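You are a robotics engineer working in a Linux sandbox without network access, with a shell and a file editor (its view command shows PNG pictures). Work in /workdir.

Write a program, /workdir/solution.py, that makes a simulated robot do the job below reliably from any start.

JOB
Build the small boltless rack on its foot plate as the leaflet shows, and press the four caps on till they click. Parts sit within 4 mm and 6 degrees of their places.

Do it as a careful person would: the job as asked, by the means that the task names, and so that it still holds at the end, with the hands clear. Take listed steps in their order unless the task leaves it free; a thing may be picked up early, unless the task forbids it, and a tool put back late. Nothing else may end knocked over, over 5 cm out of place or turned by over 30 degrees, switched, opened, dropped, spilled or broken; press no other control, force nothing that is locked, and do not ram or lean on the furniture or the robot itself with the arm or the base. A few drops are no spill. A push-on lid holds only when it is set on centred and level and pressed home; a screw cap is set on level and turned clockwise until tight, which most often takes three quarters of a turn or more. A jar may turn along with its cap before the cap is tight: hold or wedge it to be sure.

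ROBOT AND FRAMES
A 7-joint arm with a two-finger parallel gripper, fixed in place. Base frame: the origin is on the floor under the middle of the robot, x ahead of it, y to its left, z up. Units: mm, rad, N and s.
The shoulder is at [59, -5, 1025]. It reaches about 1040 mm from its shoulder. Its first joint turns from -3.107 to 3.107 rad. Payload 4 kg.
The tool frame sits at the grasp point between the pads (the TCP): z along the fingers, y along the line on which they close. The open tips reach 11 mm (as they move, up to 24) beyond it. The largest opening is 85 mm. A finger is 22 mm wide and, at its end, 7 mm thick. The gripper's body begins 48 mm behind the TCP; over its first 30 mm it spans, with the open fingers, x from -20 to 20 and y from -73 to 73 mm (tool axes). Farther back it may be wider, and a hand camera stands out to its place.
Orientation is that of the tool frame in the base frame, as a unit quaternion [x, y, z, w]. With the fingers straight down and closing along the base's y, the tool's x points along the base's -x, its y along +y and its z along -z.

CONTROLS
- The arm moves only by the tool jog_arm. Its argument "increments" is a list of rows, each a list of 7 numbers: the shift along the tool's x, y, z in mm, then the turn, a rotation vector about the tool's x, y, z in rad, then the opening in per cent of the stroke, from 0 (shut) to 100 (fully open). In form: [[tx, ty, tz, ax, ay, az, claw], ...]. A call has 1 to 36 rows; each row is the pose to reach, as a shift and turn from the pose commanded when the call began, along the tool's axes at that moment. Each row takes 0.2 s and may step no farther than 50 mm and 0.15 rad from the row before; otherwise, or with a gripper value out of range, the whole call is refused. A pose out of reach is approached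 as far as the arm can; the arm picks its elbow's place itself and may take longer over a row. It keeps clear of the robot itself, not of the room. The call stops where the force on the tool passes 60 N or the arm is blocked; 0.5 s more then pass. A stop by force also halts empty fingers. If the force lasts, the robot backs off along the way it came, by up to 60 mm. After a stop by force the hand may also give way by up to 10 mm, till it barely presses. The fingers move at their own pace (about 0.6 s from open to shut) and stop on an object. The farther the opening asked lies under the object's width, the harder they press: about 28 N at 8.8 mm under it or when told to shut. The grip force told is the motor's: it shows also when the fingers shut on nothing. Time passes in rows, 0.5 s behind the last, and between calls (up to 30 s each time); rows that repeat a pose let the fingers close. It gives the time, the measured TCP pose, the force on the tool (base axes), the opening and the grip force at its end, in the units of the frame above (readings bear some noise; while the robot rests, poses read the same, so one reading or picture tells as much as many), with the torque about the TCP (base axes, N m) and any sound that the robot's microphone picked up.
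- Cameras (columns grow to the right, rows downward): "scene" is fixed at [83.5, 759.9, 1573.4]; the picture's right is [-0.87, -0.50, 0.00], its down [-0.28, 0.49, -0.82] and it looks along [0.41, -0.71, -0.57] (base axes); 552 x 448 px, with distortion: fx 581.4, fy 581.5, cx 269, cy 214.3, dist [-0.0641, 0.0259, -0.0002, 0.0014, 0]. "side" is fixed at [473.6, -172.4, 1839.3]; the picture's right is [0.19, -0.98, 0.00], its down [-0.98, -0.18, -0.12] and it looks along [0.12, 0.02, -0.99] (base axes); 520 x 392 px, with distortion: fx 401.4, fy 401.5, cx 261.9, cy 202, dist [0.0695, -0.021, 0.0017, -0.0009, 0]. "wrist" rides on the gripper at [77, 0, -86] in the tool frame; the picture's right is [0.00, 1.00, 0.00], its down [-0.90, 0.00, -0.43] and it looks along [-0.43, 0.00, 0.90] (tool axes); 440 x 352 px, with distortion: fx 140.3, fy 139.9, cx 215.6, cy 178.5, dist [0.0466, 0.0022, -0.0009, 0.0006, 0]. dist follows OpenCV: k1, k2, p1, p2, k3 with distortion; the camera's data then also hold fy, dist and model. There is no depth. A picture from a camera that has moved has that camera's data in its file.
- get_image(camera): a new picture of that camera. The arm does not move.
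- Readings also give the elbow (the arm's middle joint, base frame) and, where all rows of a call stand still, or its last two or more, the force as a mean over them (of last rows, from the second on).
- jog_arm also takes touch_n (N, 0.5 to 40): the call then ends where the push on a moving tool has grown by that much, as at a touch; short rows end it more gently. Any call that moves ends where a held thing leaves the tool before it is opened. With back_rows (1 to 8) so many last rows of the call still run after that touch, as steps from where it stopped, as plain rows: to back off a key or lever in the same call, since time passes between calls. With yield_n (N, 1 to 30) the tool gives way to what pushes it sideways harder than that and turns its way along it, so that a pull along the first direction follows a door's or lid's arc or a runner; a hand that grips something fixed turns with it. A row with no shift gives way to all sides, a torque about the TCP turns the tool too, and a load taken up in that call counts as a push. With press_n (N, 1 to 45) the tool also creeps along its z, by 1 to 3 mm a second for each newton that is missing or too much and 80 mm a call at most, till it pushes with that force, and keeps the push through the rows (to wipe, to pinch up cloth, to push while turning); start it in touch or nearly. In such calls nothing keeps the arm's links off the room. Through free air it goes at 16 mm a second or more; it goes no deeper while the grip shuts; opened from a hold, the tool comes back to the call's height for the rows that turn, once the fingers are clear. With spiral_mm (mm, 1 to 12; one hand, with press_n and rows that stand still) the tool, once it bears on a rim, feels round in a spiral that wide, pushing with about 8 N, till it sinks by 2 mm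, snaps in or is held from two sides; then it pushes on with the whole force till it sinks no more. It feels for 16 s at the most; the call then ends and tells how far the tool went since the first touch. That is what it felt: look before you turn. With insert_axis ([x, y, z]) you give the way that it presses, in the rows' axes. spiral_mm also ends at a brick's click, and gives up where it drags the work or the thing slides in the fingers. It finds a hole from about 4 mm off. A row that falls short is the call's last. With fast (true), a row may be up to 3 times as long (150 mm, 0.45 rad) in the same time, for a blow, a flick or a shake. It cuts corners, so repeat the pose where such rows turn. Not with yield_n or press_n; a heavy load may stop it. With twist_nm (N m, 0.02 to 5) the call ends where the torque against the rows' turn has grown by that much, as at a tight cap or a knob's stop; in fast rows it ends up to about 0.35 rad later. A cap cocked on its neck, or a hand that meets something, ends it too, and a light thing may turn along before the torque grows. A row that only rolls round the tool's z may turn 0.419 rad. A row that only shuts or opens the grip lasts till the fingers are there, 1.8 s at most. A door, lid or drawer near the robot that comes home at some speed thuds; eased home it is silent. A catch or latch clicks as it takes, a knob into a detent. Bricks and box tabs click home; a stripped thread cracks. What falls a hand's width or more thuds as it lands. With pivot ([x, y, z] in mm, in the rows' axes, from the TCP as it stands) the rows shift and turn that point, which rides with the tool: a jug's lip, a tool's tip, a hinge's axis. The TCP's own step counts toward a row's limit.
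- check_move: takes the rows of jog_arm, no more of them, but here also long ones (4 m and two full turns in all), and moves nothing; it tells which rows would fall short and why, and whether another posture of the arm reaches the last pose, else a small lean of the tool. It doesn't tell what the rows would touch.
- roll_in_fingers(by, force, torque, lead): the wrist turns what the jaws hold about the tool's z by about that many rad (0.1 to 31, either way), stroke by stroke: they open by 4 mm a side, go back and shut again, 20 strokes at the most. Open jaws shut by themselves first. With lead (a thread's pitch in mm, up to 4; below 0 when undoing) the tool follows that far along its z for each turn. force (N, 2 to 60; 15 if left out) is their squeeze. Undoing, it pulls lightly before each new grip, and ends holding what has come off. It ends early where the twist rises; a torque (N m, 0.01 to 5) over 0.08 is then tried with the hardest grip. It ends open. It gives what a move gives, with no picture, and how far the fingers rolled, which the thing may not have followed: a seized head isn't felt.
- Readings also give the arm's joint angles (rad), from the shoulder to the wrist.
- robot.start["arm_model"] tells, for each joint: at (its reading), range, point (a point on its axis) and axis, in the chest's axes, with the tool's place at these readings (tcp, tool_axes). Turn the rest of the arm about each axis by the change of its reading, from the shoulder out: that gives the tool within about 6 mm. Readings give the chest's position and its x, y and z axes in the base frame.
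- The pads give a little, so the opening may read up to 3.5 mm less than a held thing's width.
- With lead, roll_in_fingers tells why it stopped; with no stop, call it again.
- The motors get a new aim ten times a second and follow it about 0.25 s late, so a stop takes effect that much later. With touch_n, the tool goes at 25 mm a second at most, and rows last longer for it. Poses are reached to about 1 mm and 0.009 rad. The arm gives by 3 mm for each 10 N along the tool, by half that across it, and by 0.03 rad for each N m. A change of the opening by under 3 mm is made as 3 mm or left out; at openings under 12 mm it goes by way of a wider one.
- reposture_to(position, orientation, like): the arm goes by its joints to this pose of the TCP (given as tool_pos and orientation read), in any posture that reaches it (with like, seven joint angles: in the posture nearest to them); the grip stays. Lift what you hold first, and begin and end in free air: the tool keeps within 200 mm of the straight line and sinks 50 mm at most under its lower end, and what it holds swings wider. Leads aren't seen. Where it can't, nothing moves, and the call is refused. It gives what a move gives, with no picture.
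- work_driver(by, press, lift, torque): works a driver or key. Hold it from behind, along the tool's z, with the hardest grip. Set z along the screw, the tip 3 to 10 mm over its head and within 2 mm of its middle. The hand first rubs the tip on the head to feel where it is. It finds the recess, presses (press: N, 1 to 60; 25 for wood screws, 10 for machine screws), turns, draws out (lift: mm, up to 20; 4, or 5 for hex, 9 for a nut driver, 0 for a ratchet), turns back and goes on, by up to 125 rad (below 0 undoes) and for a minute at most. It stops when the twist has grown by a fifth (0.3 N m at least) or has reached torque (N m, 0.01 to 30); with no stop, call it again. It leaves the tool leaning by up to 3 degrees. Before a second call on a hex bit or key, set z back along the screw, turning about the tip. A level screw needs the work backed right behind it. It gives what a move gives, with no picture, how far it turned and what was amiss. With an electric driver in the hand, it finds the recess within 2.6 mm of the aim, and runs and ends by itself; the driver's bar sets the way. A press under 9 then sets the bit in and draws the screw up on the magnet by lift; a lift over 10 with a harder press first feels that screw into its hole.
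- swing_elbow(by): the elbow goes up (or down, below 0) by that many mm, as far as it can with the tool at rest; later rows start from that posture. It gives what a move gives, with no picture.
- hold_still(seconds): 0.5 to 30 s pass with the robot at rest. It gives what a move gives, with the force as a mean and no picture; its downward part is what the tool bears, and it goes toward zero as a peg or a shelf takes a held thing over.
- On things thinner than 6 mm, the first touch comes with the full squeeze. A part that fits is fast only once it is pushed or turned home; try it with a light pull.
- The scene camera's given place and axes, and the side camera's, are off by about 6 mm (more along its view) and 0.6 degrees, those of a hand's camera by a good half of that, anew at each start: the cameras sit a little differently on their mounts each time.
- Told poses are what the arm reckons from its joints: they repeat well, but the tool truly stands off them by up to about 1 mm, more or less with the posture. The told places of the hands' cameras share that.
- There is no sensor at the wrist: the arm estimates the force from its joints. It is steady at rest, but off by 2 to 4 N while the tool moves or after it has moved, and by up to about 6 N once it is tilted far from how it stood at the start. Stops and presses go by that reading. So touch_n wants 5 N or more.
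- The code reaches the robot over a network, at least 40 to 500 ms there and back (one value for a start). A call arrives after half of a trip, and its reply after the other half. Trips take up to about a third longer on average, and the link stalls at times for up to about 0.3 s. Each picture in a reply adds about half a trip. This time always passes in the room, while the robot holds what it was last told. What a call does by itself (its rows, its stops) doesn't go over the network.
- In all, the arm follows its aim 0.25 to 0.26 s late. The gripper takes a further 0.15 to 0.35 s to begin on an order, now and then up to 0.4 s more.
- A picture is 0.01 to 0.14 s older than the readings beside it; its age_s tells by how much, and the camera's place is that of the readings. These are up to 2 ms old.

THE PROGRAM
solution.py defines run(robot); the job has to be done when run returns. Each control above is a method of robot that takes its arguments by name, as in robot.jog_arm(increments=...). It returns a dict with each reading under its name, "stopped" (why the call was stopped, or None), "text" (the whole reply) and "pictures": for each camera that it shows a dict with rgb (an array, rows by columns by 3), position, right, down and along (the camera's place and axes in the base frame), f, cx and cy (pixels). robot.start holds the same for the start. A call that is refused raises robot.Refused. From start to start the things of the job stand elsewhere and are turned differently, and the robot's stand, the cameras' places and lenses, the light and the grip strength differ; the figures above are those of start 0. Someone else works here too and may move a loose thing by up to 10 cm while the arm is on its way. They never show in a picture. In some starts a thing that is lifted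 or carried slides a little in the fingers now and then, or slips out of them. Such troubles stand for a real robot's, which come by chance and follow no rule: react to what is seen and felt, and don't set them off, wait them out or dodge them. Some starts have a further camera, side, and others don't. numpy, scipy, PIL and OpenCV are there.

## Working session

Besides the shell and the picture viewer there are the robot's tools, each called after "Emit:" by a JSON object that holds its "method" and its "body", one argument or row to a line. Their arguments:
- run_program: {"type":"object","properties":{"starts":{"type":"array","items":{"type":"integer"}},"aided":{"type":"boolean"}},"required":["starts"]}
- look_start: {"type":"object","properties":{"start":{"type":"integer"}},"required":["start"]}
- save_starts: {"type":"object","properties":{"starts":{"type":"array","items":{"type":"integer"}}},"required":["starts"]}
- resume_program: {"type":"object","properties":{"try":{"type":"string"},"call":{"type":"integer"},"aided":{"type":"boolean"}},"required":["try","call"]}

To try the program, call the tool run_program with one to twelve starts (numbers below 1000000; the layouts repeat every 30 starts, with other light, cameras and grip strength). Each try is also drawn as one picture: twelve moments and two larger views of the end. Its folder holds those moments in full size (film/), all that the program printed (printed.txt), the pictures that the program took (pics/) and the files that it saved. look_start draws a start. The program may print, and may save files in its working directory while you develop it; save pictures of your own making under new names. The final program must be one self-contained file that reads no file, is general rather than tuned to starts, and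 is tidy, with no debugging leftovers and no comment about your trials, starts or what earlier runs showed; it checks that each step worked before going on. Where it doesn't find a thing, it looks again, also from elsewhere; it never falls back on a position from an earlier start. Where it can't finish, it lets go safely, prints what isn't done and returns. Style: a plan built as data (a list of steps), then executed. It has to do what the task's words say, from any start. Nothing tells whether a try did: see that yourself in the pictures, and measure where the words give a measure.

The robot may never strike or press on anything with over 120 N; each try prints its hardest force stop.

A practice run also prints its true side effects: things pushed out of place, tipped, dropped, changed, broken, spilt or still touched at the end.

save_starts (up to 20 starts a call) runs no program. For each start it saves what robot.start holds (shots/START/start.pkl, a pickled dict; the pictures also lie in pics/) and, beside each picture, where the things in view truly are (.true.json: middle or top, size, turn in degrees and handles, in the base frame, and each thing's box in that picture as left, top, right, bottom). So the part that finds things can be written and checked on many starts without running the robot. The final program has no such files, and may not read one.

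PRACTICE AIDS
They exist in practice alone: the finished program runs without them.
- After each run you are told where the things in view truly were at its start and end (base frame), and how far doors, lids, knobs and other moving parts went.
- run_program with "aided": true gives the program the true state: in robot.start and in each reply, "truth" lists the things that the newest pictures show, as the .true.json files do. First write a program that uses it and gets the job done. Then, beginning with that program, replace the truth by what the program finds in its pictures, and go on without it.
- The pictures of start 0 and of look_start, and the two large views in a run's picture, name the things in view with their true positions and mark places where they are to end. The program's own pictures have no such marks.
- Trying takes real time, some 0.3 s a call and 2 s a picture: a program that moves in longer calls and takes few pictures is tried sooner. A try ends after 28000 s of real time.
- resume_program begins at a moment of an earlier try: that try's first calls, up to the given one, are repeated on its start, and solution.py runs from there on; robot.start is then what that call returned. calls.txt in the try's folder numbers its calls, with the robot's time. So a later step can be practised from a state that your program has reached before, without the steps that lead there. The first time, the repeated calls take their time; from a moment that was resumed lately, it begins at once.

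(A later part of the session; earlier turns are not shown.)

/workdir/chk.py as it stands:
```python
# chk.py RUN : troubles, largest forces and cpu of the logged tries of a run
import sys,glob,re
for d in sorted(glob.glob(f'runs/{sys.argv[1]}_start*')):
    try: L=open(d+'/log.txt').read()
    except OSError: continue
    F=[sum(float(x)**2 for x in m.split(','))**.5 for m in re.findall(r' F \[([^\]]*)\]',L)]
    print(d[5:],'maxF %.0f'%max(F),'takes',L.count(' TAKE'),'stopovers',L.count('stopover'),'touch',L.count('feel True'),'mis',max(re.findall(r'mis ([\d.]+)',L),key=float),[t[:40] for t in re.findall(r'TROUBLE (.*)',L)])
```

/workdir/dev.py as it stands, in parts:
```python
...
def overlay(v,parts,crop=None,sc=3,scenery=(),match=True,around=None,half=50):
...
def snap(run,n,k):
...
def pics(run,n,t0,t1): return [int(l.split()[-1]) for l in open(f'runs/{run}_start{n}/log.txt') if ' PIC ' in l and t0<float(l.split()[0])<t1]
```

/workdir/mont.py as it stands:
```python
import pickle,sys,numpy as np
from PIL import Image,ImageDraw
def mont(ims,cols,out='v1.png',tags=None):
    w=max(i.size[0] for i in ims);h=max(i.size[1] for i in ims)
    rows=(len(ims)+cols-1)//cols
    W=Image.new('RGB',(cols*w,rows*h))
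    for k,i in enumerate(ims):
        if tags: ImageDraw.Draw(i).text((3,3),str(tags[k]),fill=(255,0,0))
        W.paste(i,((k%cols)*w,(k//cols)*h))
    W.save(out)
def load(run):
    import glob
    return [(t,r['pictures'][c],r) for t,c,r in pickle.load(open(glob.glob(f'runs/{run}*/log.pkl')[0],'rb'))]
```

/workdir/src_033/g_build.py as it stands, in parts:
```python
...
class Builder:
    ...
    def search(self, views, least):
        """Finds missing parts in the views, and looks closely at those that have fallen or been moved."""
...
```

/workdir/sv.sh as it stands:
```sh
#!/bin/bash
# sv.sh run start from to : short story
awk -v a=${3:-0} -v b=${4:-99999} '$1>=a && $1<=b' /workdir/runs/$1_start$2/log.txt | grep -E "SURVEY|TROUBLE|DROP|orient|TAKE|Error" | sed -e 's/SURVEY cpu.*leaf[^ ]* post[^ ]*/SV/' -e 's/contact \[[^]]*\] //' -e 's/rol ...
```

Emit:
{"method": "run_program", "body": {
  "starts": [207,208,209,210,211,212,213,214,215,216,217,218]
}}

```text
start 207: the program ran to its end; ended at 891 s after 333 calls; force stops 0; side effects: none; picture: runs/034_start207/film.png
truly, at the start (base frame, mm): rack foot plate middle [736.0, -172.0, 761.0], turned 97.0 degrees; rack post middle [566.0, 108.0, 820.0], turned -64.0 degrees; rack post middle [874.0, -133.0, 820.0], turned 115.0 degrees; rack post middle [655.0, 38.0, 820.0], turned -83.0 degrees; rack post middle [773.0, 229.0, 820.0], turned -171.0 degrees; rack beam middle [588.0, -479.0, 752.0], turned -104.0 degrees; rack beam middle [553.0, -203.0, 752.0], turned -76.0 degrees; rack deck middle [795.0, -479.0, 758.0], turned 25.0 degrees; post cap middle [701.0, 27.0, 748.0], turned 61.0 degrees; post cap middle [634.0, 121.0, 748.0], turned 165.0 degrees; post cap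 middle [561.0, -20.0, 748.0], turned -165.0 degrees; post cap middle [596.0, 196.0, 748.0], turned -2.0 degrees
truly, at the end (base frame, mm): rack foot plate middle [736.0, -172.0, 761.0], turned 97.0 degrees; rack post middle [691.0, -298.0, 832.0], turned -83.0 degrees; rack post middle [809.0, -284.0, 832.0], turned 97.0 degrees; rack post middle [781.0, -46.0, 832.0], turned -83.0 degrees; rack post middle [662.0, -61.0, 832.0], turned 97.0 degrees; rack beam middle [795.0, -165.0, 863.0], turned -83.0 degrees; rack beam middle [677.0, -179.0, 863.0], turned -83.0 degrees; rack deck middle [737.0, -171.0, 885.0], turned 97.0 degrees; post cap middle [691.0, -297.0, 908.0], turned 97.0 degrees; post cap middle [809.0, -284.0, 908.0], turned -173.0 degrees; post cap middle [662.0, -61.0, 908.0], turned -174.0 degrees; post cap middle [781.0, -46.0, 908.0], turned -84.0 degrees
set cap 1 on: the cap is not where it was
The rack is built and its four caps have clicked home.

start 208: the program ran to its end; ended at 1323 s after 495 calls; force stops 0; side effects: none; picture: runs/034_start208/film.png
truly, at the start (base frame, mm): rack foot plate middle [527.0, 167.0, 761.0], turned -49.0 degrees; rack post middle [341.0, 579.0, 820.0], turned 164.0 degrees; rack post middle [645.0, 352.0, 820.0], turned -39.0 degrees; rack post middle [455.0, 404.0, 820.0], turned 44.0 degrees; rack post middle [250.0, 264.0, 820.0], turned -158.0 degrees; rack beam middle [734.0, -84.0, 752.0], turned -49.0 degrees; rack beam middle [719.0, -137.0, 752.0], turned -44.0 degrees; rack deck middle [867.0, -6.0, 758.0], turned 142.0 degrees; post cap middle [249.0, 464.0, 748.0], turned 155.0 degrees; post cap middle [566.0, 637.0, 748.0], turned 163.0 degrees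; post cap middle [452.0, 57.0, 748.0], turned 62.0 degrees; post cap middle [635.0, 280.0, 748.0], turned -51.0 degrees
truly, at the end (base frame, mm): rack foot plate middle [527.0, 168.0, 761.0], turned -49.0 degrees; rack post middle [651.0, 117.0, 832.0], turned 131.0 degrees; rack post middle [403.0, 218.0, 832.0], turned -49.0 degrees; rack post middle [494.0, 297.0, 832.0], turned -49.0 degrees; rack post middle [561.0, 38.0, 832.0], turned 131.0 degrees; rack beam middle [482.0, 128.0, 863.0], turned -49.0 degrees; rack beam middle [572.0, 207.0, 863.0], turned -48.0 degrees; rack deck middle [528.0, 169.0, 885.0], turned 131.0 degrees; post cap middle [651.0, 117.0, 908.0], turned 131.0 degrees; post cap middle [404.0, 218.0, 909.0], turned -48.0 degrees; post cap middle [494.0, 297.0, 909.0], turned -138.0 degrees; post cap middle [561.0, 39.0, 909.0], turned 42.0 degrees
set cap 1 on: the part fell out of the fingers
set cap 4 on: the cap would not go in
The rack is built and its four caps have clicked home.

start 209: the program ran to its end; ended at 786 s after 298 calls; force stops 0; side effects: none; picture: runs/034_start209/film.png
truly, at the start (base frame, mm): rack foot plate middle [601.0, -267.0, 761.0], turned 89.0 degrees; rack post middle [723.0, -185.0, 820.0], turned 113.0 degrees; rack post middle [529.0, 63.0, 820.0], turned 96.0 degrees; rack post middle [680.0, 163.0, 820.0], turned 140.0 degrees; rack post middle [509.0, 137.0, 820.0], turned 147.0 degrees; rack beam middle [492.0, -543.0, 752.0], turned -110.0 degrees; rack beam middle [363.0, -585.0, 752.0], turned 78.0 degrees; rack deck middle [685.0, -642.0, 758.0], turned -43.0 degrees; post cap middle [464.0, -82.0, 748.0], turned 33.0 degrees; post cap middle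 [417.0, 129.0, 748.0], turned 26.0 degrees; post cap middle [390.0, -28.0, 748.0], turned -65.0 degrees; post cap middle [412.0, -100.0, 748.0], turned 70.0 degrees
truly, at the end (base frame, mm): rack foot plate middle [601.0, -267.0, 761.0], turned 89.0 degrees; rack post middle [543.0, -146.0, 832.0], turned 89.0 degrees; rack post middle [662.0, -148.0, 832.0], turned 89.0 degrees; rack post middle [659.0, -388.0, 832.0], turned 89.0 degrees; rack post middle [539.0, -386.0, 832.0], turned 89.0 degrees; rack beam middle [541.0, -266.0, 863.0], turned -91.0 degrees; rack beam middle [661.0, -268.0, 863.0], turned 89.0 degrees; rack deck middle [601.0, -266.0, 885.0], turned -91.0 degrees; post cap middle [662.0, -149.0, 909.0], turned -91.0 degrees; post cap middle [659.0, -387.0, 908.0], turned 89.0 degrees; post cap middle [539.0, -386.0, 908.0], turned 179.0 degrees; post cap middle [543.0, -147.0, 908.0], turned -1.0 degrees; post holder middle [623.0, 30.0, 760.0], turned -90.0 degrees
The rack is built and its four caps have clicked home.

start 210: the program ran to its end; ended at 1294 s after 473 calls; force stops 0; side effects: none; picture: runs/034_start210/film.png
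truly, at the start (base frame, mm): rack foot plate middle [672.0, -153.0, 761.0], turned -97.0 degrees; rack post middle [841.0, -146.0, 820.0], turned -162.0 degrees; rack post middle [662.0, 55.0, 820.0], turned -134.0 degrees; rack post middle [575.0, 115.0, 837.0], turned 174.0 degrees; rack post middle [592.0, 185.0, 820.0], turned -102.0 degrees; rack beam middle [625.0, -441.0, 752.0], turned -108.0 degrees; rack beam middle [554.0, -451.0, 752.0], turned 92.0 degrees; rack deck middle [760.0, -479.0, 758.0], turned -92.0 degrees; post cap middle [568.0, 48.0, 748.0], turned 141.0 degrees; post cap middle [581.0, 116.0, 748.0], turned 49.0 degrees; post cap middle [507.0, -72.0, 748.0], turned -21.0 degrees; post cap middle [930.0, 100.0, 748.0], turned 76.0 degrees
truly, at the end (base frame, mm): rack foot plate middle [672.0, -153.0, 761.0], turned -97.0 degrees; rack post middle [627.0, -26.0, 832.0], turned 83.0 degrees; rack post middle [746.0, -41.0, 832.0], turned -97.0 degrees; rack post middle [598.0, -264.0, 832.0], turned 83.0 degrees; rack post middle [717.0, -279.0, 832.0], turned -97.0 degrees; rack beam middle [613.0, -145.0, 863.0], turned 83.0 degrees; rack beam middle [732.0, -160.0, 863.0], turned 83.0 degrees; rack deck middle [673.0, -152.0, 885.0], turned -97.0 degrees; post cap middle [598.0, -263.0, 908.0], turned 173.0 degrees; post cap middle [717.0, -279.0, 908.0], turned 83.0 degrees; post cap middle [746.0, -41.0, 908.0], turned 83.0 degrees; post cap middle [627.0, -27.0, 908.0], turned 173.0 degrees
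stand post 1: the part fell out of the fingers
hook in beam 1: the part fell out of the fingers
set cap 3 on: the cap is not where it was
The rack is built and its four caps have clicked home.

start 211: the program ran to its end; ended at 1245 s after 467 calls; force stops 0; side effects: none; picture: runs/034_start211/film.png
truly, at the start (base frame, mm): rack foot plate middle [602.0, -265.0, 761.0], turned 179.0 degrees; rack post middle [730.0, 128.0, 820.0], turned 88.0 degrees; rack post middle [452.0, -92.0, 820.0], turned -86.0 degrees; rack post middle [509.0, 202.0, 820.0], turned 48.0 degrees; rack post middle [716.0, -144.0, 820.0], turned -93.0 degrees; rack beam middle [513.0, -653.0, 752.0], turned -71.0 degrees; rack beam middle [401.0, -443.0, 752.0], turned 97.0 degrees; rack deck middle [689.0, -536.0, 758.0], turned 60.0 degrees; post cap middle [645.0, -82.0, 748.0], turned -146.0 degrees; post cap middle [519.0, 0.0, 748.0], turned -165.0 degrees; post cap middle [529.0, 109.0, 748.0], turned -94.0 degrees; post cap middle [556.0, 52.0, 748.0], turned -165.0 degrees; post holder middle [673.0, 30.0, 760.0], turned -90.0 degrees
truly, at the end (base frame, mm): rack foot plate middle [602.0, -265.0, 761.0], turned 179.0 degrees; rack post middle [482.0, -324.0, 832.0], turned 180.0 degrees; rack post middle [722.0, -326.0, 832.0], turned -1.0 degrees; rack post middle [483.0, -204.0, 832.0], turned -1.0 degrees; rack post middle [722.0, -206.0, 832.0], turned 180.0 degrees; rack beam middle [603.0, -205.0, 863.0], turned 0.0 degrees; rack beam middle [602.0, -325.0, 863.0], turned 179.0 degrees; rack deck middle [602.0, -266.0, 885.0], turned 0.0 degrees; post cap middle [722.0, -206.0, 908.0], turned -90.0 degrees; post cap middle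 [483.0, -204.0, 908.0], turned 179.0 degrees; post cap middle [483.0, -324.0, 908.0], turned -90.0 degrees; post cap middle [722.0, -326.0, 909.0], turned -90.0 degrees; post holder middle [673.0, 30.0, 760.0], turned -90.0 degrees
stand post 2: the post would not go in
stand post 3: the part fell out of the fingers
The rack is built and its four caps have clicked home.

start 212: the program ran to its end; ended at 925 s after 297 calls; force stops 0; side effects: none; picture: runs/034_start212/film.png
truly, at the start (base frame, mm): rack foot plate middle [555.0, -137.0, 761.0], turned -62.0 degrees; rack post middle [499.0, 118.0, 820.0], turned 107.0 degrees; rack post middle [584.0, 151.0, 820.0], turned -139.0 degrees; rack post middle [437.0, 191.0, 756.0], turned 85.0 degrees; rack post middle [775.0, 179.0, 820.0], turned -79.0 degrees; rack beam middle [514.0, -437.0, 752.0], turned -95.0 degrees; rack beam middle [462.0, -471.0, 752.0], turned -97.0 degrees; rack deck middle [679.0, -476.0, 758.0], turned -53.0 degrees; post cap middle [802.0, 272.0, 748.0], turned 39.0 degrees; post cap middle [766.0, 118.0, 748.0], turned 76.0 degrees; post cap middle [579.0, 213.0, 748.0], turned 131.0 degrees; post cap middle [473.0, 299.0, 748.0], turned 91.0 degrees; post holder middle [673.0, 130.0, 760.0], turned -90.0 degrees
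truly, at the end (base frame, mm): rack foot plate middle [555.0, -137.0, 761.0], turned -62.0 degrees; rack post middle [665.0, -215.0, 832.0], turned 118.0 degrees; rack post middle [559.0, -271.0, 832.0], turned -62.0 degrees; rack post middle [446.0, -60.0, 832.0], turned 118.0 degrees; rack post middle [552.0, -4.0, 832.0], turned -62.0 degrees; rack beam middle [503.0, -166.0, 863.0], turned -62.0 degrees; rack beam middle [609.0, -109.0, 863.0], turned -62.0 degrees; rack deck middle [556.0, -137.0, 885.0], turned -62.0 degrees; post cap middle [446.0, -59.0, 909.0], turned -62.0 degrees; post cap middle [552.0, -4.0, 909.0], turned 117.0 degrees; post cap middle [558.0, -271.0, 909.0], turned 118.0 degrees; post cap middle [665.0, -214.0, 908.0], turned 29.0 degrees; post holder middle [673.0, 130.0, 760.0], turned -90.0 degrees
The rack is built and its four caps have clicked home.

start 213: the program ran to its end; ended at 967 s after 344 calls; force stops 0; side effects: none; picture: runs/034_start213/film.png
truly, at the start (base frame, mm): rack foot plate middle [575.0, -122.0, 761.0], turned -102.0 degrees; rack post middle [612.0, 159.0, 836.0], turned 163.0 degrees; rack post middle [724.0, -156.0, 820.0], turned 151.0 degrees; rack post middle [731.0, -32.0, 820.0], turned 49.0 degrees; rack post middle [455.0, 99.0, 820.0], turned -102.0 degrees; rack beam middle [565.0, -468.0, 752.0], turned 87.0 degrees; rack beam middle [485.0, -489.0, 752.0], turned -85.0 degrees; rack deck middle [729.0, -399.0, 758.0], turned -13.0 degrees; post cap middle [775.0, 122.0, 748.0], turned -62.0 degrees; post cap middle [509.0, 229.0, 748.0], turned -103.0 degrees; post cap middle [431.0, 253.0, 748.0], turned 162.0 degrees; post cap middle [500.0, -319.0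, 748.0], turned -4.0 degrees; post holder middle [620.0, 156.0, 760.0], turned -90.0 degrees
truly, at the end (base frame, mm): rack foot plate middle [575.0, -122.0, 761.0], turned -102.0 degrees; rack post middle [609.0, -252.0, 832.0], turned 78.0 degrees; rack post middle [542.0, 8.0, 832.0], turned -102.0 degrees; rack post middle [492.0, -227.0, 832.0], turned 78.0 degrees; rack post middle [659.0, -17.0, 832.0], turned -101.0 degrees; rack beam middle [517.0, -110.0, 863.0], turned 78.0 degrees; rack beam middle [634.0, -135.0, 863.0], turned -102.0 degrees; rack deck middle [576.0, -123.0, 885.0], turned 78.0 degrees; post cap middle [541.0, 8.0, 909.0], turned -101.0 degrees; post cap middle [492.0, -226.0, 908.0], turned -102.0 degrees; post cap middle [609.0, -252.0, 908.0], turned 168.0 degrees; post cap middle [659.0, -18.0, 908.0], turned -12.0 degrees
stand post 1: the cap is not where it was
The rack is built and its four caps have clicked home.

start 214: the program ran to its end; ended at 878 s after 339 calls; force stops 0; side effects: none; picture: runs/034_start214/film.png
truly, at the start (base frame, mm): rack foot plate middle [550.0, -132.0, 761.0], turned -96.0 degrees; rack post middle [572.0, 298.0, 820.0], turned -82.0 degrees; rack post middle [720.0, -212.0, 820.0], turned 118.0 degrees; rack post middle [418.0, 27.0, 820.0], turned 116.0 degrees; rack post middle [465.0, 277.0, 820.0], turned 158.0 degrees; rack beam middle [532.0, -511.0, 752.0], turned -98.0 degrees; rack beam middle [412.0, -339.0, 752.0], turned -90.0 degrees; rack deck middle [754.0, -554.0, 758.0], turned 117.0 degrees; post cap middle [807.0, 222.0, 748.0], turned 53.0 degrees; post cap middle [724.0, 271.0, 748.0], turned -41.0 degrees; post cap middle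 [558.0, 168.0, 748.0], turned -70.0 degrees; post cap middle [484.0, 86.0, 748.0], turned 180.0 degrees; post holder middle [673.0, 130.0, 760.0], turned -90.0 degrees
truly, at the end (base frame, mm): rack foot plate middle [550.0, -132.0, 761.0], turned -96.0 degrees; rack post middle [597.0, -258.0, 832.0], turned -96.0 degrees; rack post middle [503.0, -7.0, 832.0], turned -96.0 degrees; rack post middle [478.0, -245.0, 832.0], turned 84.0 degrees; rack post middle [623.0, -19.0, 832.0], turned 84.0 degrees; rack beam middle [490.0, -126.0, 863.0], turned -96.0 degrees; rack beam middle [610.0, -139.0, 863.0], turned -96.0 degrees; rack deck middle [551.0, -132.0, 885.0], turned -96.0 degrees; post cap middle [503.0, -7.0, 908.0], turned 84.0 degrees; post cap middle [478.0, -244.0, 909.0], turned -97.0 degrees; post cap middle [597.0, -258.0, 908.0], turned -95.0 degrees; post cap middle [623.0, -19.0, 909.0], turned 174.0 degrees
set cap 1 on: the cap is not where it was
The rack is built and its four caps have clicked home.

start 215: the program ran to its end; ended at 857 s after 309 calls; force stops 0; side effects: none; picture: runs/034_start215/film.png
truly, at the start (base frame, mm): rack foot plate middle [470.0, -101.0, 761.0], turned -90.0 degrees; rack post middle [591.0, 1.0, 820.0], turned -61.0 degrees; rack post middle [579.0, 219.0, 820.0], turned -150.0 degrees; rack post middle [790.0, 7.0, 750.0], turned -17.0 degrees; rack post middle [594.0, 135.0, 820.0], turned -176.0 degrees; rack beam middle [506.0, -399.0, 752.0], turned -88.0 degrees; rack beam middle [424.0, -434.0, 752.0], turned -93.0 degrees; rack deck middle [620.0, -420.0, 758.0], turned -89.0 degrees; post cap middle [489.0, 364.0, 748.0], turned 32.0 degrees; post cap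 middle [674.0, -27.0, 748.0], turned 62.0 degrees; post cap middle [720.0, -96.0, 748.0], turned -42.0 degrees; post cap middle [825.0, 116.0, 748.0], turned -43.0 degrees; post holder middle [673.0, 180.0, 760.0], turned -90.0 degrees
truly, at the end (base frame, mm): rack foot plate middle [470.0, -101.0, 761.0], turned -90.0 degrees; rack post middle [530.0, -221.0, 832.0], turned -90.0 degrees; rack post middle [410.0, -221.0, 832.0], turned -90.0 degrees; rack post middle [410.0, 18.0, 832.0], turned 90.0 degrees; rack post middle [530.0, 18.0, 832.0], turned 90.0 degrees; rack beam middle [411.0, -102.0, 863.0], turned -90.0 degrees; rack beam middle [530.0, -101.0, 863.0], turned -90.0 degrees; rack deck middle [471.0, -102.0, 885.0], turned -90.0 degrees; post cap middle [530.0, -221.0, 908.0], turned 0.0 degrees; post cap middle [530.0, 18.0, 909.0], turned 91.0 degrees; post cap middle [410.0, -221.0, 908.0], turned 0.0 degrees; post cap middle [410.0, 17.0, 908.0], turned 90.0 degrees
The rack is built and its four caps have clicked home.

start 216: the program ran to its end; ended at 797 s after 303 calls; force stops 0; side effects: none; picture: runs/034_start216/film.png
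truly, at the start (base frame, mm): rack foot plate middle [683.0, -100.0, 761.0], turned -90.0 degrees; rack post middle [674.0, 76.0, 820.0], turned -27.0 degrees; rack post middle [567.0, -93.0, 820.0], turned 71.0 degrees; rack post middle [700.0, 300.0, 820.0], turned -96.0 degrees; rack post middle [660.0, 158.0, 820.0], turned 153.0 degrees; rack beam middle [616.0, -442.0, 752.0], turned -89.0 degrees; rack beam middle [580.0, -429.0, 752.0], turned 87.0 degrees; rack deck middle [770.0, -425.0, 758.0], turned -131.0 degrees; post cap middle [575.0, 203.0, 748.0], turned -175.0 degrees; post cap middle [584.0, 145.0, 748.0], turned 18.0 degrees; post cap middle [525.0, -15.0, 748.0], turned -142.0 degrees; post cap middle [821.0, -180.0, 748.0], turned 136.0 degrees
truly, at the end (base frame, mm): rack foot plate middle [683.0, -100.0, 761.0], turned -90.0 degrees; rack post middle [623.0, 19.0, 832.0], turned -90.0 degrees; rack post middle [743.0, -220.0, 832.0], turned 90.0 degrees; rack post middle [743.0, 19.0, 832.0], turned -90.0 degrees; rack post middle [623.0, -220.0, 832.0], turned 90.0 degrees; rack beam middle [743.0, -100.0, 863.0], turned -90.0 degrees; rack beam middle [624.0, -100.0, 863.0], turned 90.0 degrees; rack deck middle [683.0, -101.0, 885.0], turned -90.0 degrees; post cap middle [743.0, 19.0, 909.0], turned 90.0 degrees; post cap middle [623.0, -219.0, 908.0], turned 0.0 degrees; post cap middle [623.0, 19.0, 909.0], turned -90.0 degrees; post cap middle [743.0, -220.0, 908.0], turned 180.0 degrees
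The rack is built and its four caps have clicked home.

start 217: the program ran to its end; ended at 777 s after 296 calls; force stops 0; side effects: none; picture: runs/034_start217/film.png
truly, at the start (base frame, mm): rack foot plate middle [578.0, -253.0, 761.0], turned -91.0 degrees; rack post middle [777.0, 100.0, 820.0], turned -39.0 degrees; rack post middle [587.0, -2.0, 820.0], turned 132.0 degrees; rack post middle [577.0, 115.0, 820.0], turned -23.0 degrees; rack post middle [758.0, -24.0, 820.0], turned 75.0 degrees; rack beam middle [400.0, -416.0, 752.0], turned -91.0 degrees; rack beam middle [500.0, -526.0, 752.0], turned -94.0 degrees; rack deck middle [655.0, -585.0, 758.0], turned -118.0 degrees; post cap middle [536.0, -30.0, 748.0], turned 102.0 degrees; post cap middle [740.0, -143.0, 748.0], turned -132.0 degrees; post cap middle [640.0, 140.0, 748.0], turned 11.0 degrees; post cap middle [573.0, 36.0, 748.0], turned 35.0 degrees
truly, at the end (base frame, mm): rack foot plate middle [578.0, -253.0, 761.0], turned -91.0 degrees; rack post middle [520.0, -132.0, 832.0], turned 89.0 degrees; rack post middle [640.0, -134.0, 832.0], turned 89.0 degrees; rack post middle [516.0, -371.0, 832.0], turned -91.0 degrees; rack post middle [636.0, -374.0, 832.0], turned 89.0 degrees; rack beam middle [638.0, -254.0, 863.0], turned -91.0 degrees; rack beam middle [519.0, -252.0, 863.0], turned -91.0 degrees; rack deck middle [578.0, -252.0, 885.0], turned -91.0 degrees; post cap middle [520.0, -132.0, 908.0], turned 89.0 degrees; post cap middle [636.0, -373.0, 908.0], turned 179.0 degrees; post cap middle [640.0, -135.0, 908.0], turned 0.0 degrees; post cap middle [516.0, -371.0, 908.0], turned -1.0 degrees; post holder middle [685.0, -14.0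, 760.0], turned -92.0 degrees
The rack is built and its four caps have clicked home.

start 218: the program ran to its end; ended at 801 s after 299 calls; force stops 0; side effects: none; picture: runs/034_start218/film.png
truly, at the start (base frame, mm): rack foot plate middle [604.0, -120.0, 761.0], turned 178.0 degrees; rack post middle [713.0, 141.0, 820.0], turned -26.0 degrees; rack post middle [700.0, 52.0, 820.0], turned -47.0 degrees; rack post middle [562.0, 219.0, 820.0], turned -92.0 degrees; rack post middle [629.0, 323.0, 820.0], turned -146.0 degrees; rack beam middle [566.0, -345.0, 752.0], turned -75.0 degrees; rack beam middle [498.0, -350.0, 752.0], turned -95.0 degrees; rack deck middle [752.0, -418.0, 758.0], turned -92.0 degrees; post cap middle [505.0, 118.0, 748.0], turned -96.0 degrees; post cap middle [532.0, 33.0, 748.0], turned -35.0 degrees; post cap middle [524.0, 311.0, 748.0], turned -163.0 degrees; post cap middle [501.0, 224.0, 748.0], turned -65.0 degrees; post holder middle [702.0, 264.0, 760.0], turned -98.0 degrees
truly, at the end (base frame, mm): rack foot plate middle [604.0, -120.0, 761.0], turned 178.0 degrees; rack post middle [487.0, -55.0, 832.0], turned 177.0 degrees; rack post middle [726.0, -65.0, 832.0], turned 178.0 degrees; rack post middle [721.0, -185.0, 832.0], turned -2.0 degrees; rack post middle [482.0, -175.0, 832.0], turned 178.0 degrees; rack beam middle [602.0, -181.0, 863.0], turned -2.0 degrees; rack beam middle [607.0, -60.0, 863.0], turned -2.0 degrees; rack deck middle [604.0, -121.0, 885.0], turned 178.0 degrees; post cap middle [483.0, -175.0, 909.0], turned -92.0 degrees; post cap middle [487.0, -55.0, 908.0], turned -93.0 degrees; post cap middle [721.0, -185.0, 908.0], turned 88.0 degrees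; post cap middle [726.0, -65.0, 908.0], turned 178.0 degrees
The rack is built and its four caps have clicked home.
```

```bash
cd /workdir; python chk.py 034 | cut -c1-60; for n in 208 211; do echo == $n; grep -v -E "PIC|jog" runs/034_start$n/log.txt | grep -B42 "would not" | grep -E "TAKE|held|confirm|TROUB|rack|feel" | tail -36 | awk '/TAKE/{s=""} {s=s"\n"$0} END{print s}' | cut -c1-150 | head -24; done
```

```text
034_start207 maxF 35 takes 12 stopovers 0 touch 8 mis 1.4 ['
034_start208 maxF 35 takes 14 stopovers 1 touch 34 mis 1.7 [
034_start209 maxF 35 takes 11 stopovers 0 touch 14 mis 2.6 [
034_start210 maxF 34 takes 15 stopovers 1 touch 11 mis 2.2 [
034_start211 maxF 35 takes 14 stopovers 1 touch 29 mis 1.7 [
034_start212 maxF 35 takes 11 stopovers 0 touch 13 mis 1.6 [
034_start213 maxF 35 takes 12 stopovers 0 touch 14 mis 1.8 [
034_start214 maxF 35 takes 12 stopovers 0 touch 14 mis 1.2 [
034_start215 maxF 35 takes 12 stopovers 1 touch 15 mis 1.3 [
034_start216 maxF 35 takes 12 stopovers 1 touch 8 mis 1.3 []
034_start217 maxF 35 takes 11 stopovers 0 touch 12 mis 2.8 [
034_start218 maxF 35 takes 11 stopovers 0 touch 13 mis 1.3 [
== 208

 769.9  TAKE [565. 635. 748.] contact [0.  0.  8.5] close 0 lean 45/45 roll 0.20 open 49.0 final
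 788.6   confirm cap [0.4, -0.7, -0.0] [0.0, 0.0, -0.4] [ 0.98  0.92 52.14  0.08] -
 791.3   feel False left [0.4, 0.9, 0.3] [0.3, -0.2, 0.0]
 815.2   held cap pre - fit [-0.0, 0.1, 0.0] [0.0, 0.0, 0.0] [ 0.79  0.87 26.    0.  ] post -
 815.2   rack foot [0.6, 0.5] q1.00/7 ; post [0.5, 0.8] q0.90/38
 818.9   feel True left [0.3, -0.3, 17.3] [-0.1, -0.1, -0.2]
 820.5   held cap pre - fit [-0.1, 0.1, 0.0] [0.0, 0.0, 0.0] [ 0.84  0.88 26.    0.  ] post -
 820.5   rack foot [-1.2, -1.1] q0.00/0 ; post [-1.2, -1.4] q0.28/35
 824.2   feel True left [-0.5, -0.2, 17.4] [-0.1, -0.2, -0.1]
 829.3   feel True left [0.2, -0.1, 16.5] [0.2, 0.2, -0.1]
 834.4   feel True left [0.5, -0.1, 14.6] [-0.2, 0.0, 0.1]
 836.1   held cap pre - fit [0.0, 0.0, 0.0] [0.0, 0.0, 0.0] [ 0.5   0.88 26.    0.  ] post -
 836.1   rack foot [0.0, 0.0] q0.00/0 ; post [0.1, 0.1] q0.17/27
 839.6   feel True left [0.0, 0.0, 17.3] [-0.0, -0.0, -0.0]
 844.8   feel True left [-0.2, -0.6, 17.5] [-0.0, -0.0, -0.0]
 848.3   feel True left [0.7, 0.9, 17.5] [-0.0, -0.0, -0.0]
 851.8   feel True left [-0.2, 1.5, 17.5] [-0.0, -0.0, -0.0]
 853.5   held cap pre - fit [-0.0, 0.1, 0.0] [0.0, -0.0, 0.0] [ 0.82  0.88 26.    0.  ] post -
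 853.5   rack foot [0.0, 0.0] q0.00/0 ; post [0.4, 0.3] q0.24/35
 857.4   feel True left [-0.0, 0.7, 14.4] [0.2, 0.1, 0.1]
 862.4   feel True left [-0.3, 0.2, 13.6] [0.2, 0.2, 0.0]
 867.4   feel True left [0.3, -0.9, 13.8] [0.3, 0.2, -0.2]
 872.3   feel True left [0.4, 0.8, 17.5] [-0.2, -0.2, -0.2]
== 211

 176.8  TAKE [509. 203. 820.] contact [  0.   0. 136.] close 0 lean 23/23 roll 0.00 open 42.0 final
 188.7   confirm post [-0.6, 0.6, 0.0] [-0.0, -0.0, 1.0] [  0.87   0.87 189.32   0.04] -
 193.8   feel False left [0.0, 0.2, -0.4] [-0.0, -0.1, 0.2]
 215.5   held post pre - fit [0.0, -0.0, -0.0] [-0.0, -0.0, 0.0] [  0.14   0.59 162.6    0.21] post -
 215.5   rack foot [0.1, -1.7] q0.89/125
 217.9   held post pre - fit [0.1, -0.2, -0.0] [-0.1, -0.0, -0.0] [  0.16   0.52 177.95   0.21] post -
 217.9   rack foot [0.1, 0.0] q0.90/127
 221.3   feel True left [1.3, 0.1, 33.4] [0.1, -0.3, 0.1]
 223.0   held post pre - fit [0.2, 0.2, 0.0] [0.1, -0.1, -0.0] [  0.18   0.54 175.09   0.2 ] post -
 223.0   rack foot [-0.1, 0.2] q0.89/125
 227.4   feel True left [-0.2, 0.1, 34.4] [0.2, 0.1, 0.0]
 231.1   feel True left [-1.3, 0.6, 34.4] [-0.1, 0.2, 0.1]
 234.8   feel True left [0.5, -0.5, 34.7] [0.0, 0.1, 0.0]
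 236.4   held post pre - fit [0.1, -0.0, 0.0] [0.0, -0.0, -0.0] [  0.17   0.56 176.04   0.2 ] post -
 236.4   rack foot [0.1, -0.2] q0.89/128
 240.9   feel True left [0.6, 0.2, 35.5] [-0.2, -0.4, -0.3]
 246.1   feel True left [-0.9, 0.5, 36.2] [-0.3, -0.2, 0.3]
 252.8   feel True left [1.4, 0.4, 36.3] [-0.1, -0.5, -0.1]
 256.5   feel True left [-1.0, 0.2, 36.8] [-0.2, -0.2, -0.0]
 258.2   held post pre - fit [0.2, 0.6, -0.0] [0.2, -0.0, -0.0] [  0.2    0.55 179.47   0.2 ] post -
 258.2   rack foot [-0.0, 0.0] q0.88/128
 264.2   feel True left [1.2, 0.5, 36.5] [-0.2, -0.6, 0.0]
 269.4   feel True left [-0.5, -0.0, 37.3] [-0.2, 0.0, -0.0]
```

```bash
cd /workdir; cat > /tmp/v.py <<'EOF'
exec(open('/workdir/dev.py').read())
ims=[]
for n,t0,t1,crop,sc in ((211,214,219,(150,20,290,260),2),(208,814,822,(180,130,255,255),4)):
  ks=pics('034',n,t0,t1); print(ks)
  for k in ks[:2]:
    v,parts,held,s=snap('034',n,k)
    im=Image.fromarray(np.clip((v.rgb/255.)**0.8*255,0,255).astype('u1')).crop(crop); im=im.resize((im.size[0]*sc,im.size[1]*sc),Image.BICUBIC)
    ims+= [im, overlay(v,[p for p in parts if np.linalg.norm(p.centre-held.centre)<100],crop,sc,parts)]
W=Image.new('RGB',(300*4,1000))
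for i,im in enumerate(ims): W.paste(im,(300*(i%4),500*(i//4)))
W.save('v1.png')
EOF
python /tmp/v.py
```

```text
[20, 21]
[77, 78]
```

View /workdir/v1.png

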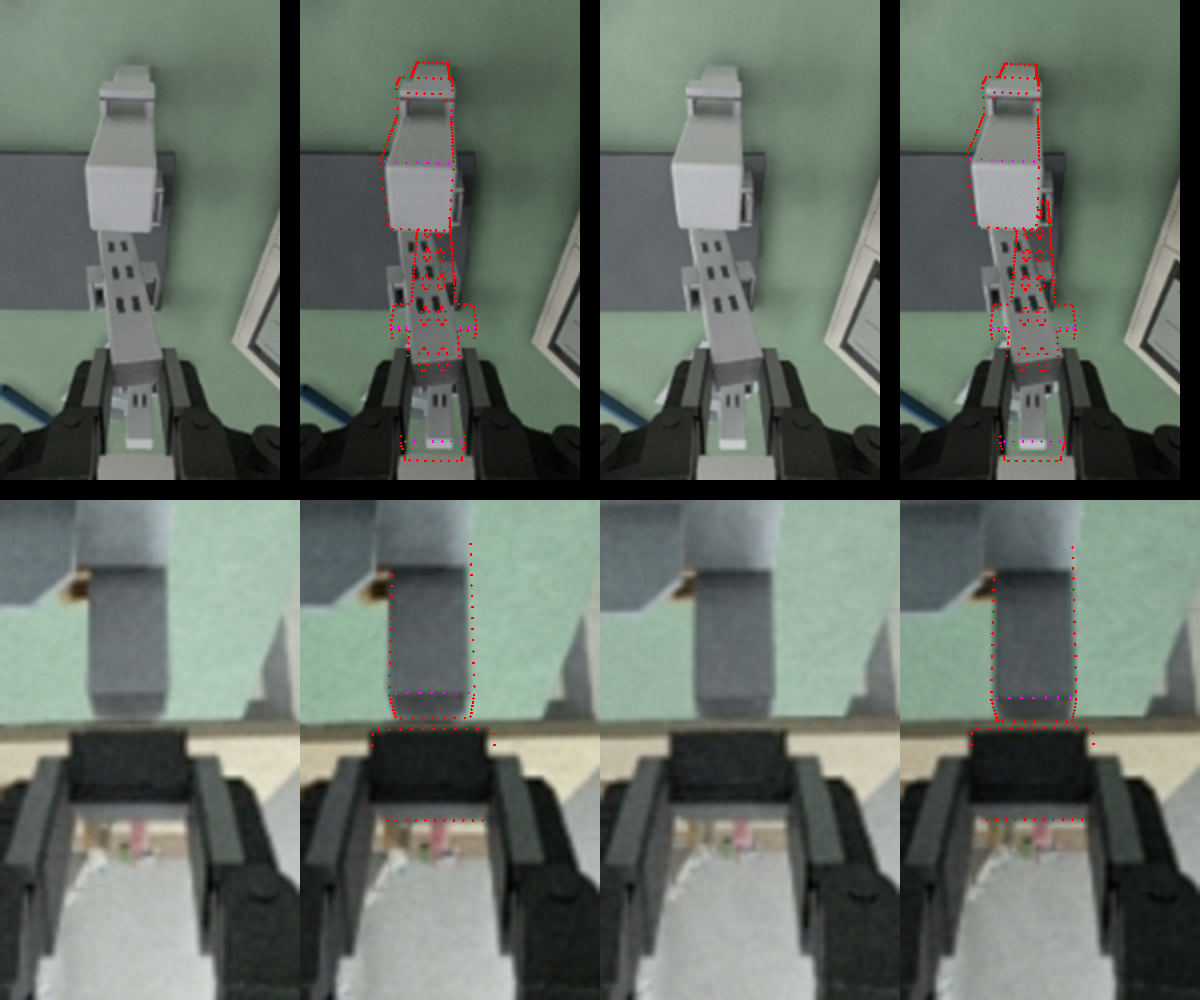

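```bash
cd /workdir; cat > t28.py <<'EOF'
import glob,re,collections,numpy as np
D=collections.defaultdict(list)
for f in sorted(glob.glob('runs/0[23]*_start*/log.txt')):
    cur=None
    for l in open(f):
        if 'TAKE' in l: cur=dict(f=f[5:17],t=l.split()[0],o=[],out='ok',n=0) if 'final' in l else None
        if 'TROUBLE' in l and cur: cur['out']=l.split('TROUBLE')[1].strip()[-18:]; cur=None
        if 'INSPECT' in l: cur=None
        if 'feel' in l and cur: cur['n']+=1
        m=re.search(r'held (\w+) .* fit \[(.*?)\] \[(.*?)\] \[(.*?)\]',l)
        if m and cur:
            a=[float(x) for x in m.group(4).split()]
            if not cur['o']: D[m.group(1)].append(cur)
            cur['o'].append(a[0])
for k,v in D.items():
    print(k,len(v))
    for c in sorted(v,key=lambda c:min(c['o']))[:9]: print('  ',c['f'],c['t'],c['o'][:5],c['n'],c['out'])
EOF
python t28.py; awk '$1>=290 && $1<=345' runs/034_start211/log.txt | grep -v PIC | cut -c1-150| sed 's/mean force.*//' | tail -14;  ./sv.sh 034 211 300 500 250
```

```text
post 360
   034_start211 176.8 [0.14, 0.16, 0.18, 0.17, 0.2] 19 st would not go in
   030_start185 325.7 [0.16, 0.55] 3 ok
   030_start185 390.0 [0.17] 2 ok
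   034_start210 389.1 [0.29] 2 ok
   030_start185 536.4 [0.37, 0.32] 3 ok
   033_start202 412.3 [0.41] 2 ok
   026_start150 196.2 [0.43] 2 ok
   026_start150 134.7 [0.44] 2 ok
   031_start202 420.8 [0.53, 0.45] 1 w the measured one
beam 175
   022_start53/ 1060.5 [0.04, 0.01, 0.47] 3 ok
   022_start30/ 985.4 [0.79] 2 ok
   026_start150 390.6 [0.81, 0.8] 2 ok
   034_start211 799.1 [0.8] 2 ok
   029_start180 431.1 [0.82] 2 ok
   030_start177 358.7 [0.83] 2 ok
   031_start195 696.1 [0.83] 2 ok
   034_start210 750.9 [0.83] 2 ok
   021_start135 373.3 [0.85] 2 ok
deck 87
   030_start194 396.3 [0.24] 2 ok
   030_start192 472.1 [0.32] 2 ok
   030_start184 399.9 [0.53, 0.33] 2 t sit at its place
   022_start53/ 1122.6 [0.39, 0.39] 2 ok
   026_start154 404.5 [0.46] 2 ok
   026_start150 450.6 [0.47] 2 ok
   029_start179 386.8 [0.48] 2 ok
   031_start203 756.9 [0.49] 2 ok
   030_start184 749.3 [0.5] 2 ok
cap 344
   020_start125 1177.6 [0.18, 0.16] 4 ok
   031_start200 627.9 [0.16] 2 ok
   020_start136 656.9 [0.21, 0.53] 3 ok
   028_start158 606.3 [0.22] 2 ok
   028_start162 751.9 [0.24] 2 ok
   021_start140 672.9 [0.27] 2 ok
   028_start164 577.9 [0.28] 2 ok
   029_start178 715.0 [0.46, 0.46, 0.52, 0.37, 0.29] 19 ap would not go in
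   020_start132 912.0 [0.3] 2 ok
 314.4   feel True left [-0.7, 0.1, 37.8] [-0.1, -0.0, 0.0]
 316.1    .125 jog 5  [725.0, -205.3, 937.7] F [-1.4, 1.2, 0.0] w 20.7 q3 -0.2 
 316.1 TROUBLE the post would not go in
 316.1 RECOVER post 20.7
 318.6    .126 jog 9  [724.9, -205.2, 997.3] F [-0.3, 1.3, -0.3] w 20.7 q3 -0.1 
 326.6    .127 jog 36  [523.4, 280.2, 919.1] F [0.0, 1.3, 10.1] w 20.3 q3 -0.2 
 328.1    .128 jog 4  [519.8, 284.6, 915.3] F [-0.6, 2.5, 20.7] w 20.3 q3 -0.2 
 328.1   held post pre - fit [0.1, 0.0, -0.0] [0.0, 0.0, -0.0] [  0.13   0.52 197.67   0.37] post -
 330.7    .130 jog 5  [518.2, 284.7, 903.5] F [-3.1, 2.8, 21.3] w 20.3 q3 -0.2 
 332.1    .131 jog 4  [519.2, 282.7, 903.3] F [-3.7, 3.1, 20.6] w 20.3 q3 -0.2 
 336.1    .132 jog 16 {'touch_n': 6} [519.2, 283.8, 881.4] F [-1.2, 1.2, 0.1] w 19.9 q3 -0.2 stopped in row 16: the force on the tool changed by as mu
 336.1   feel True left [-0.5, 0.7, 1.6] [-0.6, 0.5, -0.3]
 337.6    .133 jog 3  [519.4, 283.7, 881.5] F [-0.7, 1.2, -0.3] w 27.2 q3 -0.2 
 340.3    .134 jog 10  [519.8, 283.2, 947.6] F [-0.3, 1.2, 0.4] w 27.2 q3 -0.2 
 316.1 TROUBLE the post would not go in
 450.6 SV deck[690,-534,758] beam[402,-441,752] beam[514,-652,752] post[716,-143,820] post[730,129,820] post[722,-325,832] cap[646,-81,748] cap[519,1,748] cap[530,110,748] cap[556,53,748] post[518,339,750]t89
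 450.6 TAKE [ 716,-143, 820.] close 0 lean 11/11 final
```

```bash
cd /workdir; cat > t29.py <<'EOF'
import glob,re,collections,numpy as np
D=collections.defaultdict(list)
for f in sorted(glob.glob('runs/0[23]*_start*/log.txt')):
    cur=None
    for l in open(f):
        if 'TAKE' in l: cur=dict(f=f[5:17],t=l.split()[0],o=[],out='ok',n=0) if 'final' in l else None
        if 'TROUBLE' in l and cur: cur['out']=l.split('TROUBLE')[1].strip()[-18:]; cur=None
        if 'INSPECT' in l: cur=None
        if 'feel' in l and cur: cur['n']+=1
        m=re.search(r'held (\w+) .* fit \[(.*?)\] \[(.*?)\] \[(.*?)\]',l)
        if m and cur:
            a=[float(x) for x in m.group(4).split()]
            if not cur['o']: D[m.group(1)].append(cur)
            cur['o'].append((round(a[0]-a[3],2),a[3]))
for k,v in D.items():
    print(k,len(v))
    for c in sorted(v,key=lambda c:min(c['o']))[:5]: print('  ',c['f'],c['t'],c['o'][:4],c['n'],c['out'])
EOF
python t29.py
```

```text
post 360
   034_start211 176.8 [(-0.07, 0.21), (-0.05, 0.21), (-0.02, 0.2), (-0.03, 0.2)] 19 st would not go in
   030_start185 325.7 [(0.15, 0.01), (0.53, 0.02)] 3 ok
   030_start185 390.0 [(0.17, 0.0)] 2 ok
   034_start210 389.1 [(0.28, 0.01)] 2 ok
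   030_start185 536.4 [(0.37, 0.0), (0.32, 0.0)] 3 ok
beam 175
   022_start53/ 1060.5 [(-0.02, 0.06), (-0.05, 0.06), (0.47, 0.0)] 3 ok
   022_start30/ 985.4 [(0.79, 0.0)] 2 ok
   026_start150 390.6 [(0.81, 0.0), (0.8, 0.0)] 2 ok
   034_start211 799.1 [(0.8, 0.0)] 2 ok
   029_start180 431.1 [(0.82, 0.0)] 2 ok
deck 87
   030_start194 396.3 [(0.23, 0.01)] 2 ok
   030_start192 472.1 [(0.31, 0.01)] 2 ok
   030_start184 399.9 [(0.52, 0.01), (0.32, 0.01)] 2 t sit at its place
   022_start53/ 1122.6 [(0.39, 0.0), (0.39, 0.0)] 2 ok
   026_start154 404.5 [(0.46, 0.0)] 2 ok
cap 344
   020_start125 1177.6 [(0.18, 0.0), (0.16, 0.0)] 4 ok
   031_start200 627.9 [(0.16, 0.0)] 2 ok
   020_start136 656.9 [(0.21, 0.0), (0.53, 0.0)] 3 ok
   029_start178 715.0 [(0.32, 0.14), (0.36, 0.1), (0.45, 0.07), (0.3, 0.07)] 19 ap would not go in
   028_start158 606.3 [(0.22, 0.0)] 2 ok
```

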